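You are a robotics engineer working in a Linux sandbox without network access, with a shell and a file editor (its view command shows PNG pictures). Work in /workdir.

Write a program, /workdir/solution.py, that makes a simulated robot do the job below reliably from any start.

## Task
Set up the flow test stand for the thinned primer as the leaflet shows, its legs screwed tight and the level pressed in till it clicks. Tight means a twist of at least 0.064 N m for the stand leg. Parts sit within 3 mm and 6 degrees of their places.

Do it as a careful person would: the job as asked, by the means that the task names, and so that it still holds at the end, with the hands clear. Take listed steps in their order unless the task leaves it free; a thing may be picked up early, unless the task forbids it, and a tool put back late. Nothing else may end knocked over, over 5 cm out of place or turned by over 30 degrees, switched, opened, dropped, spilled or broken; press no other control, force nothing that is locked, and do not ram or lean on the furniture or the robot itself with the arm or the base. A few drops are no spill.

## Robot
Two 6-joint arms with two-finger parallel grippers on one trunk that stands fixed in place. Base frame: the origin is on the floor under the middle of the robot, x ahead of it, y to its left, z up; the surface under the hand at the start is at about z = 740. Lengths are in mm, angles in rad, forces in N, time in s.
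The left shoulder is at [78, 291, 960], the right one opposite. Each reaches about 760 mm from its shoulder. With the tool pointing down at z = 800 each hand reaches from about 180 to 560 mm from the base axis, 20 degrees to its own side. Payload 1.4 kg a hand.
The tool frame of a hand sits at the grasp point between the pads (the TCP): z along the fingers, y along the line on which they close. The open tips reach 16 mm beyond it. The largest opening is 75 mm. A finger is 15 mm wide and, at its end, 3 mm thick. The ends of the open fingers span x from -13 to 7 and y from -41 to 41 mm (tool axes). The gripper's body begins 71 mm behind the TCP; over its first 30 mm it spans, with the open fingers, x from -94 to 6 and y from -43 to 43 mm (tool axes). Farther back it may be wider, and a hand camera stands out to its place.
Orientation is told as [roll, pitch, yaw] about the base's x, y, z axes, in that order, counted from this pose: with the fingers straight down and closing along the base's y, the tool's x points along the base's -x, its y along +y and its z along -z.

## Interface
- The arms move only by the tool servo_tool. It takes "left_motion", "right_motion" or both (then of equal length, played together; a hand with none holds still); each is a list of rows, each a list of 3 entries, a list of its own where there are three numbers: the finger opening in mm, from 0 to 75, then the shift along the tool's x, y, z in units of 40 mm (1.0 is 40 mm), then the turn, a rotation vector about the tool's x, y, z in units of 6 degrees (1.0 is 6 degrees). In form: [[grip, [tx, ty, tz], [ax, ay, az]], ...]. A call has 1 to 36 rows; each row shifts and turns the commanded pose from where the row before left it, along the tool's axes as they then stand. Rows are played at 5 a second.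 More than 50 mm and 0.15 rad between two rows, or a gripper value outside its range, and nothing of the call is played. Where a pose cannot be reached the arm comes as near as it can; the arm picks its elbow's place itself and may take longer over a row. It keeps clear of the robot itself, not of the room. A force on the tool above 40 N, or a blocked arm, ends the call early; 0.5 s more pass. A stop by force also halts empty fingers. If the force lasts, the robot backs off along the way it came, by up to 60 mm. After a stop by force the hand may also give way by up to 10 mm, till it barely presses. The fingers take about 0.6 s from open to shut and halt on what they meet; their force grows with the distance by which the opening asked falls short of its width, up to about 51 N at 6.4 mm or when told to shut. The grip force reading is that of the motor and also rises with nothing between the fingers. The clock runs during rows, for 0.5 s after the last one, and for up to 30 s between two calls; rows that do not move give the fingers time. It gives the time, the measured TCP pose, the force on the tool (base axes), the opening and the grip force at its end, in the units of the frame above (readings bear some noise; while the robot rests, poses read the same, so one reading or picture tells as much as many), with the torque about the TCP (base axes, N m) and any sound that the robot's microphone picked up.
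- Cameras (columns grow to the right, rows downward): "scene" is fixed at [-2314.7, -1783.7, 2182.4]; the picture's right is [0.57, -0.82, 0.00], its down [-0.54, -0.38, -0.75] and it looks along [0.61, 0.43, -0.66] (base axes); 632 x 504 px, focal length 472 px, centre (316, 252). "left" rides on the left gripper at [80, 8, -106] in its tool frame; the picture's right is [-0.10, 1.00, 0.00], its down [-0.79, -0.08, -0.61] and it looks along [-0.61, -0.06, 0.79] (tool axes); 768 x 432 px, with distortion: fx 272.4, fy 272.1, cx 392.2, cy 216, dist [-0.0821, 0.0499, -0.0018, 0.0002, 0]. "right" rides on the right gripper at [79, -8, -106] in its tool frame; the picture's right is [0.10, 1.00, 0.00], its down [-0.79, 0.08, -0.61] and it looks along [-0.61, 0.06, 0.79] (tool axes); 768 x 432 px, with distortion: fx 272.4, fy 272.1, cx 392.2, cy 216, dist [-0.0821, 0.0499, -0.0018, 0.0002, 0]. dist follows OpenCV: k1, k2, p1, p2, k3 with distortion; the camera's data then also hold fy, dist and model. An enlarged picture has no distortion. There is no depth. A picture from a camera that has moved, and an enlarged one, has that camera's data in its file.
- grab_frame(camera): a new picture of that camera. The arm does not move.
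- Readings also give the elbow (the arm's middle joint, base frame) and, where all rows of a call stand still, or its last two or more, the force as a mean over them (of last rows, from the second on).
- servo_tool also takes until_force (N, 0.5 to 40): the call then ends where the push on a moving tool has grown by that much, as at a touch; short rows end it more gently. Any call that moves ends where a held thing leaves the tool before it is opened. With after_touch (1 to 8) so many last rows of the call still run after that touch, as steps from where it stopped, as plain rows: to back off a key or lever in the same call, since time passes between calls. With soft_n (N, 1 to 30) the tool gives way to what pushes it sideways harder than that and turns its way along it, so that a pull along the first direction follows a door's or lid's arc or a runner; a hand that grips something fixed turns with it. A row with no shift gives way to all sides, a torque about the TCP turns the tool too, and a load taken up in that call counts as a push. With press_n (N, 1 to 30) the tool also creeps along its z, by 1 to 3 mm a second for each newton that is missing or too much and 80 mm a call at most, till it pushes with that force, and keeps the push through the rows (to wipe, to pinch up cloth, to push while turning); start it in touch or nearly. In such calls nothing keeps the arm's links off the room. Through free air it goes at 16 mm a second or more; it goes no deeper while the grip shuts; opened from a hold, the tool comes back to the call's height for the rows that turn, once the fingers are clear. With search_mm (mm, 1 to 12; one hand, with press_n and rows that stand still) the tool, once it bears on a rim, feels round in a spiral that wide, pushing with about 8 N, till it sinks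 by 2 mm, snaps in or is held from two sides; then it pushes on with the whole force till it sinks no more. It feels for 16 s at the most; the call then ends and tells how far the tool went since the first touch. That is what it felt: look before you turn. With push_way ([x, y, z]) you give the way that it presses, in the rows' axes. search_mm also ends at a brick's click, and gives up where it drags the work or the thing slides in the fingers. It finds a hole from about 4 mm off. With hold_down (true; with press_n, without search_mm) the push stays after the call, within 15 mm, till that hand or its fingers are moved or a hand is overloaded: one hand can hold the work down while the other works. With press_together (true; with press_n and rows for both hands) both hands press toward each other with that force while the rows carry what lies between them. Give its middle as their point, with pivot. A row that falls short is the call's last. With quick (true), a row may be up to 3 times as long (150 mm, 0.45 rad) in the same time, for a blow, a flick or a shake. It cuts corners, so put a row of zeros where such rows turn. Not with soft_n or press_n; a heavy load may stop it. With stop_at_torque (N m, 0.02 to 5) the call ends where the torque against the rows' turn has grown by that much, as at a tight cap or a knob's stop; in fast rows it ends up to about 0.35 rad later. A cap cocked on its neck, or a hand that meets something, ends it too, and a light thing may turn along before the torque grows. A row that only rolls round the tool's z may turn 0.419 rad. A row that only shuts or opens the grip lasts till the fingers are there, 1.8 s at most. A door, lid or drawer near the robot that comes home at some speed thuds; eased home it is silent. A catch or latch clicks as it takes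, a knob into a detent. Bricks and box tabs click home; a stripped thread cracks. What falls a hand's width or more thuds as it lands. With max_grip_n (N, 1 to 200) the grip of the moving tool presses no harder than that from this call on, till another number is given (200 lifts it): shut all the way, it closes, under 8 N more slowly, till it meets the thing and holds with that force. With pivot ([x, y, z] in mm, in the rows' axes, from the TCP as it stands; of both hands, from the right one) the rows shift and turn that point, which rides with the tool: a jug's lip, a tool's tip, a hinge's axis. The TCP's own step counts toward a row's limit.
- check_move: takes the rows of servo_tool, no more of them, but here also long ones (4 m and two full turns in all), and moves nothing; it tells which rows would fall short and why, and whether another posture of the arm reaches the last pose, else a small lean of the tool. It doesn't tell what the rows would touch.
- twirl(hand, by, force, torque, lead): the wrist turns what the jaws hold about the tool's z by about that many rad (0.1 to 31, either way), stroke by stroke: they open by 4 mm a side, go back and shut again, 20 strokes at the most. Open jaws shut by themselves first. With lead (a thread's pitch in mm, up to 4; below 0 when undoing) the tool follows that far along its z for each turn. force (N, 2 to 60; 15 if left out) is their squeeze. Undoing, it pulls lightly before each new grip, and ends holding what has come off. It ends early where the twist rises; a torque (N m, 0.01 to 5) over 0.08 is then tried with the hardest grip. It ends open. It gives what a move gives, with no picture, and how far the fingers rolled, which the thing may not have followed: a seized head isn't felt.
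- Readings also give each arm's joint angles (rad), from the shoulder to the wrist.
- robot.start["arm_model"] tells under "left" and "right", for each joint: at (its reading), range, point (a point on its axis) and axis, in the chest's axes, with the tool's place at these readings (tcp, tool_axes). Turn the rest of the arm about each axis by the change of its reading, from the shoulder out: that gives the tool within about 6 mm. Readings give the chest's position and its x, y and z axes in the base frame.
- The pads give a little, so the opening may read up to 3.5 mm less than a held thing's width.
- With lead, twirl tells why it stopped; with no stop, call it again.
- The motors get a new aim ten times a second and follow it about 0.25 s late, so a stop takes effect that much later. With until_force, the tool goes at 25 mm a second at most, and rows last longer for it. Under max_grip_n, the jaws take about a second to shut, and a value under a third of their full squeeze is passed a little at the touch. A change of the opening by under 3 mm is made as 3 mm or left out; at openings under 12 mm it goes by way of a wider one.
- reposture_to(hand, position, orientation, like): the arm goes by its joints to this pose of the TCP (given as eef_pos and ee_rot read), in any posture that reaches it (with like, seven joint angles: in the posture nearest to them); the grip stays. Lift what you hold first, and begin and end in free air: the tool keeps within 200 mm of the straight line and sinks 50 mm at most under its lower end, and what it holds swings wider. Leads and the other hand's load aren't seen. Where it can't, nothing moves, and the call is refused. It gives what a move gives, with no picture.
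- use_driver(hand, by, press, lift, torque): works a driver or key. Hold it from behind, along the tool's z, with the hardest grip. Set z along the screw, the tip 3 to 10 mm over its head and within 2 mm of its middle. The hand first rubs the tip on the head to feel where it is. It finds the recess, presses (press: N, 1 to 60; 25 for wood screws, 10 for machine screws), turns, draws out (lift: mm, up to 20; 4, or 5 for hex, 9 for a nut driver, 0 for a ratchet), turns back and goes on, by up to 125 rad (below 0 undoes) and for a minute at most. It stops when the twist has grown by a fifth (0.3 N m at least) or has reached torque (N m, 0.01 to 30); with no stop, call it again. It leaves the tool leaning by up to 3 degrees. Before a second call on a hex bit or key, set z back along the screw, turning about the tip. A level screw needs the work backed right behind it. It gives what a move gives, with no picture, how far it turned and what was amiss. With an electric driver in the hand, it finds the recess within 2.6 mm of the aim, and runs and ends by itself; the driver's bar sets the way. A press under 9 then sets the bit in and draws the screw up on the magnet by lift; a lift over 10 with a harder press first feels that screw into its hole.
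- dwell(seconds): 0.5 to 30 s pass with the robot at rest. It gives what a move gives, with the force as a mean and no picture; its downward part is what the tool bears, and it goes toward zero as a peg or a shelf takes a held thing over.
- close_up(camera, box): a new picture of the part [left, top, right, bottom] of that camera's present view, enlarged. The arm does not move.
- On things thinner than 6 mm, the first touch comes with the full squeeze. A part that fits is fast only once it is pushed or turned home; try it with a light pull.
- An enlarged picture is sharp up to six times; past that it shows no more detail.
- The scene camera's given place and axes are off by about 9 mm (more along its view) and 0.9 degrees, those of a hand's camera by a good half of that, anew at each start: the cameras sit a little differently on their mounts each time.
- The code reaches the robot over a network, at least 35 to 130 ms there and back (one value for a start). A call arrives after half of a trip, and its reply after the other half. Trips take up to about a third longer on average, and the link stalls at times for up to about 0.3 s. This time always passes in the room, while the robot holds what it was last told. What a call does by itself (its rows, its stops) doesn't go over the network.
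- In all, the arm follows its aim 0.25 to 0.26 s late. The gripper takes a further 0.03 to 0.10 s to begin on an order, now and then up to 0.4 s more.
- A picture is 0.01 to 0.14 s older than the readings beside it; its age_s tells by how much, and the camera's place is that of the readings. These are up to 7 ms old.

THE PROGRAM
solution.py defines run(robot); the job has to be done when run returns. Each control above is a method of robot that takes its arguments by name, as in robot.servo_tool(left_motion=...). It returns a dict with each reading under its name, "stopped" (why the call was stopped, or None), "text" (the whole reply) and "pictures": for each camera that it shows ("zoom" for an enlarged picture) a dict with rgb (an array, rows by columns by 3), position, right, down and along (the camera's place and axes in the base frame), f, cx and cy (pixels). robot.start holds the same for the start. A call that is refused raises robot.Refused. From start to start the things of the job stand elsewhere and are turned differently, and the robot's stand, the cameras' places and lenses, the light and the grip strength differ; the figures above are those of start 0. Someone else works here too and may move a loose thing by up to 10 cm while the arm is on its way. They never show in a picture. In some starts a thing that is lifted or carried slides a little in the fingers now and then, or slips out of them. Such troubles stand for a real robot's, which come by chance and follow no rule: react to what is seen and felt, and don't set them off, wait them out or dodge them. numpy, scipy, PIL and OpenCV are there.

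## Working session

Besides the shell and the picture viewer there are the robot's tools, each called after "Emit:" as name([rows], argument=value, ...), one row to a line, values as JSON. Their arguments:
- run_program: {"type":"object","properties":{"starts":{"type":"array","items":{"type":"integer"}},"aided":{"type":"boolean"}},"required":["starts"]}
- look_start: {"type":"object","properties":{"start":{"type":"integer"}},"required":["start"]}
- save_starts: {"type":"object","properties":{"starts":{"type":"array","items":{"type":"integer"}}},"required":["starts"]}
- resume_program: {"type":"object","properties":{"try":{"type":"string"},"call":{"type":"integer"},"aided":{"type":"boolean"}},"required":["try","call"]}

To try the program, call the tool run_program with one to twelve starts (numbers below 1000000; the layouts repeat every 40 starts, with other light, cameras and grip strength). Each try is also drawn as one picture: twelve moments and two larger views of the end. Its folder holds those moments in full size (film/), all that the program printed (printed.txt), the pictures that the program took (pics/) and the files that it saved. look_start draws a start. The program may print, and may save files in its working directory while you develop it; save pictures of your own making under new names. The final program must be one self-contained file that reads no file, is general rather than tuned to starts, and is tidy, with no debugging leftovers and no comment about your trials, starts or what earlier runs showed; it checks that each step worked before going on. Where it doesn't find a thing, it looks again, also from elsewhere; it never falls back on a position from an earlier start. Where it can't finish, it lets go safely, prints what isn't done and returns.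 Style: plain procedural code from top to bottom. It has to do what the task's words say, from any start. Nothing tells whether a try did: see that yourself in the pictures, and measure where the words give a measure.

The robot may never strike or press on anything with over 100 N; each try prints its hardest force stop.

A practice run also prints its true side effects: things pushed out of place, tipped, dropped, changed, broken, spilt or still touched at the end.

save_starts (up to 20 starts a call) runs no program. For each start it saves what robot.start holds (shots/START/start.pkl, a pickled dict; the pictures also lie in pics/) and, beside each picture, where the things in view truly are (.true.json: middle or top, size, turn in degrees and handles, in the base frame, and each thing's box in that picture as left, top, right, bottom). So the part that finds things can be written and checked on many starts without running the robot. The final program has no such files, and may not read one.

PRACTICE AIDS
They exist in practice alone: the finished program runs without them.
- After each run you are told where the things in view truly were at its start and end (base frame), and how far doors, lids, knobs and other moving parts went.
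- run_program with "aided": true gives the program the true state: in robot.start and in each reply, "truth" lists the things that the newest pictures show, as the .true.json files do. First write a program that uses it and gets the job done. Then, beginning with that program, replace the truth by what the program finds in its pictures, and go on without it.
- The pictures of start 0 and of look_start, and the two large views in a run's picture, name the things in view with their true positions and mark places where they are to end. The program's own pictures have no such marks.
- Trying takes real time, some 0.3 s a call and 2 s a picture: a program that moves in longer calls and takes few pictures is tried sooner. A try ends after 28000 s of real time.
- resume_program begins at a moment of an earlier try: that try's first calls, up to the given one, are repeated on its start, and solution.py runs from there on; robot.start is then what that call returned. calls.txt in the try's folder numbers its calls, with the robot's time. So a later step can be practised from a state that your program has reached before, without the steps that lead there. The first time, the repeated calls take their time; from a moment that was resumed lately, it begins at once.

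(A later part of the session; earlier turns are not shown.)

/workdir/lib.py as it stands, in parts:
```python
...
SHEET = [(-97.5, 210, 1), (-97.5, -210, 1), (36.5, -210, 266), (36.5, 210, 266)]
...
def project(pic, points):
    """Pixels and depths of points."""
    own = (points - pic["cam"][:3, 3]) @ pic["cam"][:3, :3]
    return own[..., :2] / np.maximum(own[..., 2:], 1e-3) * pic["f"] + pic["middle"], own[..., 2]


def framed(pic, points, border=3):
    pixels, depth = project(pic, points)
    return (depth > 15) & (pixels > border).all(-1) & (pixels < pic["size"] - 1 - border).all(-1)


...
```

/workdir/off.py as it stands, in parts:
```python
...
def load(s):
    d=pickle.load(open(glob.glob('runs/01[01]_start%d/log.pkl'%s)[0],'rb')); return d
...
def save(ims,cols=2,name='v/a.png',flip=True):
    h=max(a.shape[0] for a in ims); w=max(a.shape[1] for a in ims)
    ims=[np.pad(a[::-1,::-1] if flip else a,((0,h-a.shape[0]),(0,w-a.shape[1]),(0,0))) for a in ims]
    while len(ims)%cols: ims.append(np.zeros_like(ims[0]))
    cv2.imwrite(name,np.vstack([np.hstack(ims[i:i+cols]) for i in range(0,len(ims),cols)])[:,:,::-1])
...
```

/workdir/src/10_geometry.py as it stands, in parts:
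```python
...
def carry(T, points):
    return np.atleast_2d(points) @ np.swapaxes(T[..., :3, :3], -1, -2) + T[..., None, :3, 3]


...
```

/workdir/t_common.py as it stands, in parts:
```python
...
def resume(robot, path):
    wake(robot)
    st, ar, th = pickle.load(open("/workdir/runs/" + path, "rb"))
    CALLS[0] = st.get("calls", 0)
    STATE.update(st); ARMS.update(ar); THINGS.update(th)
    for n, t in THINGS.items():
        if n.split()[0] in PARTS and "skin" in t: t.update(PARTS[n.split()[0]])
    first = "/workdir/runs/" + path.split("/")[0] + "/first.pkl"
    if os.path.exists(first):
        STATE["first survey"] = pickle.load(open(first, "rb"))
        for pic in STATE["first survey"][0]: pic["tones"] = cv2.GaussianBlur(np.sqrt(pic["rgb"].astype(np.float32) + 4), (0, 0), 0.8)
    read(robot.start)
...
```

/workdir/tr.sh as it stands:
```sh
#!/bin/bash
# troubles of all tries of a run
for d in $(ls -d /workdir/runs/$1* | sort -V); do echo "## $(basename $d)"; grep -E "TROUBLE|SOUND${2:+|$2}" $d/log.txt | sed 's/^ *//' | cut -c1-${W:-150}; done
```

Emit:
run_program(starts=[109,80,81,82,83,84,85,86,87,88])

```text
start 109: the program ran to its end; ended at 1334 s after 776 calls; force stops 0; side effects: none; picture: runs/065_start109/film.png
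truly, at the start (base frame, mm): catch beaker middle [430.0, 124.0, 770.0], turned 175.0 degrees; cup ring middle [590.0, 290.0, 763.0], turned -90.0 degrees; flow cup middle [477.0, -256.0, 773.0], turned -125.0 degrees; paint sieve middle [392.0, -58.0, 754.0], turned 117.0 degrees; stopwatch middle [419.0, 33.0, 749.0], turned 60.0 degrees; stand leg middle [430.0, 340.0, 808.0], turned -90.0 degrees; stand leg middle [430.0, 290.0, 808.0], turned -90.0 degrees; stand leg middle [430.0, 240.0, 808.0], turned -90.0 degrees; bubble level middle [685.0, -79.0, 750.0], turned -180.0 degrees; nozzle seal middle [425.0, -360.0, 757.0], turned -90.0 degrees; air cap middle [500.0, -355.0, 767.0], turned -90.0 degrees; valve stem middle [425.0, -430.0, 773.0], turned -90.0 degrees; air baffle middle [500.0, -425.0, 752.0], turned -90.0 degrees; air filter middle [585.0, -375.0, 767.0], turned -90.0 degrees
truly, at the end (base frame, mm): catch beaker middle [580.0, 101.0, 782.0], turned 130.0 degrees; cup ring middle [581.0, 100.0, 868.0], turned -90.0 degrees; flow cup middle [581.0, 101.0, 853.0], turned -124.0 degrees; paint sieve middle [581.0, 100.0, 888.0], turned 153.0 degrees; stopwatch middle [585.0, -4.0, 761.0], turned -90.0 degrees; stand leg middle [557.0, 149.0, 814.0], turned -120.0 degrees; stand leg middle [557.0, 51.0, 814.0], turned -120.0 degrees; stand leg middle [634.0, 100.0, 814.0], turned -105.0 degrees; bubble level middle [533.0, 100.0, 875.0], turned 27.0 degrees; nozzle seal middle [425.0, -360.0, 757.0], turned -90.0 degrees; valve stem middle [425.0, -430.0, 773.0], turned -90.0 degrees; air cap middle [500.0, -355.0, 767.0], turned -90.0 degrees; valve spring middle [425.0, -495.0, 764.0], turned -90.0 degrees; air baffle middle [500.0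, -425.0, 752.0], turned -90.0 degrees; paint nozzle middle [500.0, -495.0, 767.0], turned -90.0 degrees; air filter middle [585.0, -375.0, 767.0], turned -90.0 degrees

start 80: the program ran to its end; ended at 1043 s after 606 calls; force stops 0; side effects: none; picture: runs/065_start80/film.png
truly, at the start (base frame, mm): catch beaker middle [367.0, 371.0, 770.0], turned -125.0 degrees; cup ring middle [490.0, 190.0, 763.0], turned -90.0 degrees; flow cup middle [520.0, -171.0, 773.0], turned 72.0 degrees; paint sieve middle [406.0, -294.0, 758.0], turned 61.0 degrees; stopwatch middle [369.0, -47.0, 749.0], turned 68.0 degrees; stand leg middle [330.0, 240.0, 808.0], turned -90.0 degrees; stand leg middle [330.0, 190.0, 808.0], turned -90.0 degrees; stand leg middle [330.0, 140.0, 808.0], turned -90.0 degrees; bubble level middle [270.0, -86.0, 750.0], turned 101.0 degrees; leaflet middle [715.0, 95.0, 873.0], turned -98.0 degrees
truly, at the end (base frame, mm): catch beaker middle [480.0, 0.0, 782.0], turned 145.0 degrees; cup ring middle [481.0, 0.0, 868.0], turned -90.0 degrees; flow cup middle [480.0, 1.0, 853.0], turned 87.0 degrees; paint sieve middle [481.0, 1.0, 888.0], turned 151.0 degrees; stopwatch middle [484.0, -104.0, 761.0], turned -89.0 degrees; stand leg middle [457.0, 49.0, 814.0], turned -105.0 degrees; stand leg middle [457.0, -49.0, 814.0], turned -120.0 degrees; stand leg middle [534.0, 0.0, 814.0], turned -45.0 degrees; bubble level middle [433.0, 0.0, 875.0], turned 71.0 degrees; nozzle seal middle [325.0, -460.0, 757.0], turned -90.0 degrees; air cap middle [400.0, -455.0, 767.0], turned -90.0 degrees; valve stem middle [325.0, -530.0, 773.0], turned -90.0 degrees; air filter middle [485.0, -475.0, 767.0], turned -90.0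 degrees; air baffle middle [400.0, -525.0, 752.0], turned -90.0 degrees; valve spring middle [325.0, -595.0, 764.0], turned -90.0 degrees; paint nozzle middle [400.0, -595.0, 767.0], turned -90.0 degrees

start 81: the program ran to its end; ended at 1088 s after 637 calls; force stops 0; side effects: none; picture: runs/065_start81/film.png
truly, at the start (base frame, mm): catch beaker middle [409.0, 86.0, 770.0], turned -124.0 degrees; cup ring middle [540.0, 240.0, 763.0], turned -90.0 degrees; flow cup middle [561.0, -113.0, 773.0], turned -45.0 degrees; paint sieve middle [392.0, -133.0, 758.0], turned -163.0 degrees; stopwatch middle [415.0, -14.0, 749.0], turned -115.0 degrees; stand leg middle [380.0, 290.0, 808.0], turned -90.0 degrees; stand leg middle [380.0, 240.0, 808.0], turned -90.0 degrees; stand leg middle [380.0, 190.0, 808.0], turned -90.0 degrees; bubble level middle [314.0, -125.0, 750.0], turned 109.0 degrees; nozzle seal middle [375.0, -410.0, 757.0], turned -90.0 degrees; air cap middle [450.0, -405.0, 767.0], turned -90.0 degrees; valve stem middle [375.0, -480.0, 773.0], turned -90.0 degrees; air filter middle [535.0, -425.0, 767.0], turned -90.0 degrees; air baffle middle [450.0, -475.0, 752.0], turned -90.0 degrees
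truly, at the end (base frame, mm): catch beaker middle [530.0, 51.0, 782.0], turned -139.0 degrees; cup ring middle [530.0, 51.0, 868.0], turned -90.0 degrees; flow cup middle [531.0, 51.0, 853.0], turned -29.0 degrees; paint sieve middle [532.0, 51.0, 888.0], turned -179.0 degrees; stopwatch middle [535.0, -55.0, 761.0], turned -89.0 degrees; stand leg middle [507.0, 99.0, 814.0], turned -120.0 degrees; stand leg middle [507.0, 1.0, 814.0], turned -120.0 degrees; stand leg middle [584.0, 50.0, 814.0], turned -105.0 degrees; bubble level middle [482.0, 51.0, 875.0], turned 153.0 degrees; nozzle seal middle [375.0, -410.0, 757.0], turned -90.0 degrees; air cap middle [450.0, -405.0, 767.0], turned -90.0 degrees; valve stem middle [375.0, -480.0, 773.0], turned -90.0 degrees; air baffle middle [450.0, -475.0, 752.0], turned -90.0 degrees; valve spring middle [375.0, -545.0, 764.0], turned -90.0 degrees; air filter middle [535.0, -425.0, 767.0], turned -90.0 degrees; paint nozzle middle [450.0, -545.0, 767.0], turned -90.0 degrees

start 82: the program ran to its end; ended at 1275 s after 749 calls; force stops 0; side effects: none; picture: runs/065_start82/film.png
truly, at the start (base frame, mm): catch beaker middle [458.0, 52.0, 770.0], turned 4.0 degrees; cup ring middle [590.0, 190.0, 763.0], turned -90.0 degrees; flow cup middle [419.0, -327.0, 773.0], turned 55.0 degrees; paint sieve middle [658.0, -314.0, 754.0], turned -165.0 degrees; stopwatch middle [415.0, -101.0, 749.0], turned 35.0 degrees; stand leg middle [430.0, 240.0, 808.0], turned -90.0 degrees; stand leg middle [430.0, 190.0, 808.0], turned -90.0 degrees; stand leg middle [430.0, 140.0, 808.0], turned -90.0 degrees; bubble level middle [501.0, -235.0, 756.0], turned 82.0 degrees; nozzle seal middle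 [425.0, -460.0, 757.0], turned -90.0 degrees; air cap middle [500.0, -455.0, 767.0], turned -90.0 degrees; valve stem middle [425.0, -530.0, 773.0], turned -90.0 degrees; air baffle middle [500.0, -525.0, 752.0], turned -90.0 degrees; air filter middle [585.0, -475.0, 767.0], turned -90.0 degrees; valve spring middle [425.0, -595.0, 764.0], turned -90.0 degrees
truly, at the end (base frame, mm): catch beaker middle [580.0, 1.0, 782.0], turned 16.0 degrees; cup ring middle [581.0, 0.0, 868.0], turned -90.0 degrees; flow cup middle [580.0, -1.0, 853.0], turned 100.0 degrees; paint sieve middle [580.0, -1.0, 888.0], turned -150.0 degrees; stopwatch middle [585.0, -105.0, 761.0], turned -90.0 degrees; stand leg middle [557.0, 49.0, 814.0], turned -105.0 degrees; stand leg middle [557.0, -49.0, 814.0], turned -120.0 degrees; stand leg middle [634.0, 0.0, 814.0], turned -120.0 degrees; bubble level middle [533.0, 0.0, 875.0], turned -128.0 degrees; nozzle seal middle [425.0, -460.0, 757.0], turned -90.0 degrees; air cap middle [500.0, -455.0, 767.0], turned -90.0 degrees; valve stem middle [425.0, -530.0, 773.0], turned -90.0 degrees; air baffle middle [500.0, -525.0, 752.0], turned -90.0 degrees; valve spring middle [425.0, -595.0, 764.0], turned -90.0 degrees

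start 83: the program ran to its end; ended at 1480 s after 866 calls; force stops 0; side effects: none; picture: runs/065_start83/film.png
truly, at the start (base frame, mm): catch beaker middle [486.0, 418.0, 770.0], turned 40.0 degrees; cup ring middle [540.0, 290.0, 763.0], turned -90.0 degrees; flow cup middle [418.0, 71.0, 773.0], turned -90.0 degrees; paint sieve middle [328.0, 23.0, 754.0], turned -66.0 degrees; stopwatch middle [412.0, 158.0, 749.0], turned 124.0 degrees; stand leg middle [380.0, 340.0, 808.0], turned -90.0 degrees; stand leg middle [380.0, 290.0, 808.0], turned -90.0 degrees; stand leg middle [380.0, 240.0, 808.0], turned -90.0 degrees; bubble level middle [386.0, -59.0, 750.0], turned -37.0 degrees; nozzle seal middle [375.0, -360.0, 757.0], turned -90.0 degrees; air cap middle [450.0, -355.0, 767.0], turned -90.0 degrees
truly, at the end (base frame, mm): catch beaker middle [530.0, 100.0, 782.0], turned -48.0 degrees; cup ring middle [531.0, 100.0, 868.0], turned -90.0 degrees; flow cup middle [531.0, 100.0, 853.0], turned -150.0 degrees; paint sieve middle [532.0, 99.0, 888.0], turned 29.0 degrees; stopwatch middle [535.0, -5.0, 761.0], turned -90.0 degrees; stand leg middle [507.0, 149.0, 814.0], turned -120.0 degrees; stand leg middle [507.0, 51.0, 814.0], turned 72.0 degrees; stand leg middle [584.0, 100.0, 814.0], turned -105.0 degrees; bubble level middle [483.0, 100.0, 875.0], turned -7.0 degrees; nozzle seal middle [375.0, -360.0, 757.0], turned -90.0 degrees; valve stem middle [375.0, -430.0, 773.0], turned -90.0 degrees; air cap middle [450.0, -355.0, 767.0], turned -90.0 degrees; air baffle middle [450.0, -425.0, 752.0], turned -90.0 degrees; valve spring middle [375.0, -495.0, 764.0], turned -90.0 degrees; air filter middle [535.0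, -375.0, 767.0], turned -90.0 degrees; paint nozzle middle [450.0, -495.0, 767.0], turned -90.0 degrees

start 84: the program ran to its end; ended at 1311 s after 795 calls; force stops 0; side effects: none; picture: runs/065_start84/film.png
truly, at the start (base frame, mm): catch beaker middle [376.0, 54.0, 770.0], turned -168.0 degrees; cup ring middle [590.0, 190.0, 763.0], turned -90.0 degrees; flow cup middle [503.0, -125.0, 773.0], turned 0.0 degrees; paint sieve middle [482.0, 35.0, 754.0], turned -5.0 degrees; stopwatch middle [414.0, -149.0, 749.0], turned -75.0 degrees; stand leg middle [430.0, 240.0, 808.0], turned -90.0 degrees; stand leg middle [430.0, 190.0, 808.0], turned -90.0 degrees; stand leg middle [430.0, 140.0, 808.0], turned -90.0 degrees; bubble level middle [510.0, -238.0, 757.0], turned 120.0 degrees; nozzle seal middle [425.0, -460.0, 757.0], turned -90.0 degrees; air cap middle [500.0, -455.0, 767.0], turned -90.0 degrees; valve stem middle [425.0, -530.0, 773.0], turned -90.0 degrees
truly, at the end (base frame, mm): catch beaker middle [579.0, 0.0, 782.0], turned -135.0 degrees; cup ring middle [581.0, 0.0, 868.0], turned -90.0 degrees; flow cup middle [581.0, 0.0, 853.0], turned 14.0 degrees; paint sieve middle [580.0, 1.0, 888.0], turned -11.0 degrees; stopwatch middle [586.0, -106.0, 761.0], turned -90.0 degrees; stand leg middle [557.0, 49.0, 814.0], turned -105.0 degrees; stand leg middle [557.0, -49.0, 814.0], turned -120.0 degrees; stand leg middle [634.0, 0.0, 814.0], turned -105.0 degrees; bubble level middle [533.0, 0.0, 875.0], turned -12.0 degrees; nozzle seal middle [425.0, -460.0, 757.0], turned -90.0 degrees; valve stem middle [425.0, -530.0, 773.0], turned -90.0 degrees; air cap middle [500.0, -455.0, 767.0], turned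 -90.0 degrees; air baffle middle [500.0, -525.0, 752.0], turned -90.0 degrees; valve spring middle [425.0, -595.0, 764.0], turned -90.0 degrees

start 85: the program ran to its end; ended at 1078 s after 613 calls; force stops 0; side effects: none; picture: runs/065_start85/film.png
truly, at the start (base frame, mm): catch beaker middle [252.0, 152.0, 770.0], turned -111.0 degrees; cup ring middle [490.0, 240.0, 763.0], turned -90.0 degrees; flow cup middle [343.0, 68.0, 773.0], turned 62.0 degrees; paint sieve middle [363.0, -300.0, 754.0], turned 9.0 degrees; stopwatch middle [290.0, -82.0, 749.0], turned 8.0 degrees; stand leg middle [330.0, 290.0, 808.0], turned -90.0 degrees; stand leg middle [330.0, 240.0, 808.0], turned -90.0 degrees; stand leg middle [330.0, 190.0, 808.0], turned -90.0 degrees; nozzle seal middle [325.0, -410.0, 757.0], turned -90.0 degrees; air cap middle [400.0, -405.0, 767.0], turned -90.0 degrees; air filter middle [485.0, -425.0, 767.0], turned -90.0 degrees; leaflet middle [692.0, -63.0, 873.0], turned -92.0 degrees; valve stem middle [325.0, -480.0, 773.0], turned -90.0 degrees; air baffle middle [400.0, -475.0, 752.0], turned -90.0 degrees
truly, at the end (base frame, mm): catch beaker middle [480.0, 50.0, 782.0], turned -154.0 degrees; cup ring middle [481.0, 50.0, 868.0], turned -90.0 degrees; flow cup middle [482.0, 50.0, 853.0], turned 47.0 degrees; paint sieve middle [482.0, 50.0, 888.0], turned 101.0 degrees; stopwatch middle [484.0, -55.0, 761.0], turned -90.0 degrees; stand leg middle [457.0, 99.0, 814.0], turned -120.0 degrees; stand leg middle [457.0, 1.0, 814.0], turned -119.0 degrees; stand leg middle [534.0, 50.0, 814.0], turned -30.0 degrees; bubble level middle [433.0, 50.0, 875.0], turned 44.0 degrees; nozzle seal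 middle [325.0, -410.0, 757.0], turned -90.0 degrees; air cap middle [400.0, -405.0, 767.0], turned -90.0 degrees; valve stem middle [325.0, -480.0, 773.0], turned -90.0 degrees; air baffle middle [400.0, -475.0, 752.0], turned -90.0 degrees; air filter middle [485.0, -425.0, 767.0], turned -90.0 degrees; valve spring middle [325.0, -545.0, 764.0], turned -90.0 degrees; paint nozzle middle [400.0, -545.0, 767.0], turned -90.0 degrees

start 86: the program ran to its end; ended at 1064 s after 597 calls; force stops 0; side effects: none; picture: runs/065_start86/film.png
truly, at the start (base frame, mm): catch beaker middle [372.0, 80.0, 770.0], turned -56.0 degrees; cup ring middle [490.0, 290.0, 763.0], turned -90.0 degrees; flow cup middle [287.0, -194.0, 773.0], turned 108.0 degrees; paint sieve middle [447.0, -245.0, 754.0], turned 63.0 degrees; stopwatch middle [283.0, 13.0, 749.0], turned -6.0 degrees; stand leg middle [330.0, 340.0, 808.0], turned -90.0 degrees; stand leg middle [330.0, 290.0, 808.0], turned -90.0 degrees; stand leg middle [330.0, 240.0, 808.0], turned -90.0 degrees; bubble level middle [346.0, 201.0, 750.0], turned 73.0 degrees; nozzle seal middle [325.0, -360.0, 757.0], turned -90.0 degrees; air cap middle [400.0, -355.0, 767.0], turned -90.0 degrees; valve stem middle [325.0, -430.0, 773.0], turned -90.0 degrees; air filter middle [485.0, -375.0, 767.0], turned -90.0 degrees; air baffle middle [400.0, -425.0, 752.0], turned -90.0 degrees
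truly, at the end (base frame, mm): catch beaker middle [480.0, 100.0, 782.0], turned 34.0 degrees; cup ring middle [481.0, 101.0, 868.0], turned -90.0 degrees; flow cup middle [481.0, 101.0, 853.0], turned 93.0 degrees; paint sieve middle [481.0, 100.0, 888.0], turned 117.0 degrees; stopwatch middle [485.0, -4.0, 761.0], turned -90.0 degrees; stand leg middle [457.0, 149.0, 814.0], turned -121.0 degrees; stand leg middle [457.0, 51.0, 814.0], turned -120.0 degrees; stand leg middle [534.0, 100.0, 814.0], turned -90.0 degrees; bubble level middle [433.0, 101.0, 875.0], turned -4.0 degrees; nozzle seal middle [325.0, -360.0, 757.0], turned -90.0 degrees; air cap middle [400.0, -355.0, 767.0], turned -90.0 degrees; valve stem middle [325.0, -430.0, 773.0], turned -90.0 degrees; air baffle middle [400.0, -425.0, 752.0], turned -90.0 degrees; valve spring middle [325.0, -495.0, 764.0], turned -90.0 degrees; air filter middle [485.0, -375.0, 767.0], turned -90.0 degrees; paint nozzle middle [400.0, -495.0, 767.0], turned -90.0 degrees

start 87: the program ran to its end; ended at 1068 s after 644 calls; force stops 0; side effects: none; picture: runs/065_start87/film.png
truly, at the start (base frame, mm): catch beaker middle [402.0, -8.0, 770.0], turned 85.0 degrees; cup ring middle [540.0, 190.0, 763.0], turned -90.0 degrees; flow cup middle [550.0, -349.0, 773.0], turned 52.0 degrees; paint sieve middle [414.0, -304.0, 757.0], turned 140.0 degrees; stopwatch middle [402.0, -97.0, 749.0], turned -95.0 degrees; stand leg middle [380.0, 240.0, 808.0], turned -90.0 degrees; stand leg middle [380.0, 190.0, 808.0], turned -90.0 degrees; stand leg middle [380.0, 140.0, 808.0], turned -90.0 degrees; bubble level middle [321.0, -109.0, 750.0], turned 41.0 degrees; nozzle seal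 middle [375.0, -460.0, 757.0], turned -90.0 degrees; air cap middle [450.0, -455.0, 767.0], turned -90.0 degrees; valve stem middle [375.0, -530.0, 773.0], turned -90.0 degrees; air filter middle [535.0, -475.0, 767.0], turned -90.0 degrees; air baffle middle [450.0, -525.0, 752.0], turned -90.0 degrees; valve spring middle [375.0, -595.0, 764.0], turned -90.0 degrees; paint nozzle middle [450.0, -595.0, 767.0], turned -90.0 degrees
truly, at the end (base frame, mm): catch beaker middle [529.0, 0.0, 782.0], turned 64.0 degrees; cup ring middle [531.0, 0.0, 868.0], turned -90.0 degrees; flow cup middle [530.0, 0.0, 853.0], turned 101.0 degrees; paint sieve middle [531.0, 0.0, 888.0], turned -130.0 degrees; stopwatch middle [536.0, -106.0, 761.0], turned -90.0 degrees; stand leg middle [507.0, 49.0, 814.0], turned -104.0 degrees; stand leg middle [507.0, -49.0, 814.0], turned -120.0 degrees; stand leg middle [584.0, 0.0, 814.0], turned -105.0 degrees; bubble level middle [483.0, 0.0, 875.0], turned 26.0 degrees; nozzle seal middle [375.0, -460.0, 757.0], turned -90.0 degrees; air cap middle [450.0, -455.0, 767.0], turned -90.0 degrees; valve stem middle [375.0, -530.0, 773.0], turned -90.0 degrees; air baffle middle [450.0, -525.0, 752.0], turned -90.0 degrees; air filter middle [535.0, -475.0, 767.0], turned -90.0 degrees; valve spring middle [375.0, -595.0, 764.0], turned -90.0 degrees

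start 88: the program ran to its end; ended at 1039 s after 594 calls; force stops 0; side effects: none; picture: runs/065_start88/film.png
truly, at the start (base frame, mm): catch beaker middle [351.0, 127.0, 770.0], turned 111.0 degrees; cup ring middle [540.0, 290.0, 763.0], turned -90.0 degrees; flow cup middle [351.0, -228.0, 766.0], turned 134.0 degrees; paint sieve middle [473.0, -250.0, 754.0], turned -107.0 degrees; stopwatch middle [399.0, 38.0, 749.0], turned 176.0 degrees; stand leg middle [380.0, 340.0, 808.0], turned -90.0 degrees; stand leg middle [380.0, 290.0, 808.0], turned -90.0 degrees; stand leg middle [380.0, 240.0, 808.0], turned -90.0 degrees; bubble level middle [361.0, -36.0, 750.0], turned -27.0 degrees; nozzle seal middle [375.0, -360.0, 757.0], turned -90.0 degrees; air cap middle [450.0, -355.0, 767.0], turned -90.0 degrees; valve stem middle [375.0, -430.0, 773.0], turned -90.0 degrees; air filter middle [535.0, -375.0, 767.0], turned -90.0 degrees; air baffle middle [450.0, -425.0, 752.0], turned -90.0 degrees; valve spring middle [375.0, -495.0, 764.0], turned -90.0 degrees
truly, at the end (base frame, mm): catch beaker middle [529.0, 100.0, 782.0], turned 81.0 degrees; cup ring middle [531.0, 101.0, 868.0], turned -90.0 degrees; flow cup middle [531.0, 100.0, 853.0], turned -169.0 degrees; paint sieve middle [531.0, 101.0, 888.0], turned -56.0 degrees; stopwatch middle [535.0, -4.0, 761.0], turned -90.0 degrees; stand leg middle [507.0, 149.0, 814.0], turned -121.0 degrees; stand leg middle [507.0, 51.0, 814.0], turned -120.0 degrees; stand leg middle [584.0, 100.0, 814.0], turned -105.0 degrees; bubble level middle [483.0, 101.0, 875.0], turned 3.0 degrees; nozzle seal middle [375.0, -360.0, 757.0], turned -90.0 degrees; valve stem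 middle [375.0, -430.0, 773.0], turned -90.0 degrees; air cap middle [450.0, -355.0, 767.0], turned -90.0 degrees; air baffle middle [450.0, -425.0, 752.0], turned -90.0 degrees; valve spring middle [375.0, -495.0, 764.0], turned -90.0 degrees; air filter middle [535.0, -375.0, 767.0], turned -90.0 degrees; paint nozzle middle [450.0, -495.0, 767.0], turned -90.0 degrees
```

```bash
cd /workdir; ./tr.sh 065 "TROUBLE|gone|SOUND" | cut -c1-170; for d in runs/065*; do echo $d $(grep -o "mem [0-9]*" $d/log.txt | tail -1) $(cat $d/printed.txt | head -3); done
```

```text
## 065_start80
SOUND snap snap c494
## 065_start81
SOUND snap snap c519
## 065_start82
SOUND snap snap c638
## 065_start83
TROUBLE in travel the left arm was stopped: stopped in row 10 (left hand): the held thing left the tool; the commanded pose is now the measured one c1
gone: leg 2
SOUND snap snap c621
SOUND thud stopped in row 7 (left hand): the held thing left the thud c783
TROUBLE in travel the left arm was stopped: stopped in row 7 (left hand): the held thing left the tool; the commanded pose is now the measured one c78
gone: sieve
## 065_start84
SOUND snap snap c682
## 065_start85
SOUND snap snap c464
TROUBLE in inspect the sieve is not where it should be c527 t923 
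gone: sieve
## 065_start86
TROUBLE in inspect the stopwatch is not where it should be c288 t594 
gone: stopwatch
SOUND snap snap c498
## 065_start87
SOUND snap snap c528
## 065_start88
SOUND snap snap c480
## 065_start109
TROUBLE in inspect the level is not where it should be c70 t150 
gone: level
SOUND snap snap c664
runs/065_start109 mem 442
runs/065_start80 mem 329
runs/065_start81 mem 334
runs/065_start82 mem 334
runs/065_start83 mem 427
runs/065_start84 mem 332
runs/065_start85 mem 372
runs/065_start86 mem 370
runs/065_start87 mem 330
runs/065_start88 mem 332
```

```bash
cd /workdir; cat > lfs.py <<'E'
from off import *
ims=[]
for d in sorted(glob.glob('runs/06[245]_start*')):
    if not os.path.exists(d+'/first.pkl'): continue
    pics,known=pickle.load(open(d+'/first.pkl','rb'))
    lf=[t for t in known if t.get('hints')==[(240.0,0,130)]][0]
    S=np.array(SHEET,float); u,v=np.meshgrid(np.linspace(0,1,380),np.linspace(0,1,260))
    P=S[3]+u[...,None]*(S[2]-S[3])+v[...,None]*(S[0]-S[3]); P=carry(lf['T'],P.reshape(-1,3))
    best=max(pics,key=lambda p: framed(p,P).mean()**3/norm(p['cam'][:3,3]-P.mean(0)))
    px=project(best,P)[0].reshape(260,380,2).astype(np.float32)
    a=cv2.remap(best['rgb'],px,None,cv2.INTER_CUBIC); a=np.ascontiguousarray(a)
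    cv2.putText(a,d.split('start')[1],(3,255),0,.5,(255,0,0),1); ims.append(a)
print(len(ims)); save(ims[:30],5,flip=False)
E
python3 lfs.py; grep -h twists runs/065_start8[0-3]/log.txt | cut -c1-220
```

```text
30
 twists [0.03 0.06 0.05 0.01 0.03 0.05 0.03 0.01 0.16 0.14] c138 t272
 twists [ 0.01 0.02 0.03 -0. 0.14 0.13 0.18] c240 t470
 twists [0.01 0.03 0.01 0.01 0.22 0.23] c317 t631
 twists [0.04 0.03 0.02 0.05 0.06 0. 0.04 0.02 0.02 0.14 0.21] c139 t271
 twists [ 0.03 0.01 0.03 0. 0.03 0.02 -0.01 0.13 0.17] c237 t470
 twists [ 0.04 -0.01 0.05 0.03 0.04 -0.03 0.21 0.27] c327 t655
 twists [ 0.02 0.06 0.07 0.04 0.04 0.04 0.01 0.02 0.05 0.04 0.03 0.04 0.08 0.04 0.04 -0. 0.05 0.1 0.3 0.32] c228 t398
 twists [0.03 0.03 0.02 0.04 0.05 0. 0.02 0.04 0.14 0.2 ] c340 t616
 twists [ 0.03 -0. 0.04 0.01 0.01 -0.01 0.06 0.03 0.22 0.21] c448 t833
 twists [0.04 0.01 0.04 0.06 0.04 0.02 0.04 0.04 0.09 0.23 0.16] c138 t273
 twists [0.04 0.02 0.04 0.04 0. 0.01 0.17 0.39] c331 t666
 twists [ 0.05 0.02 -0.02 0.02 0.13 0.11 0.15] c418 t841
```

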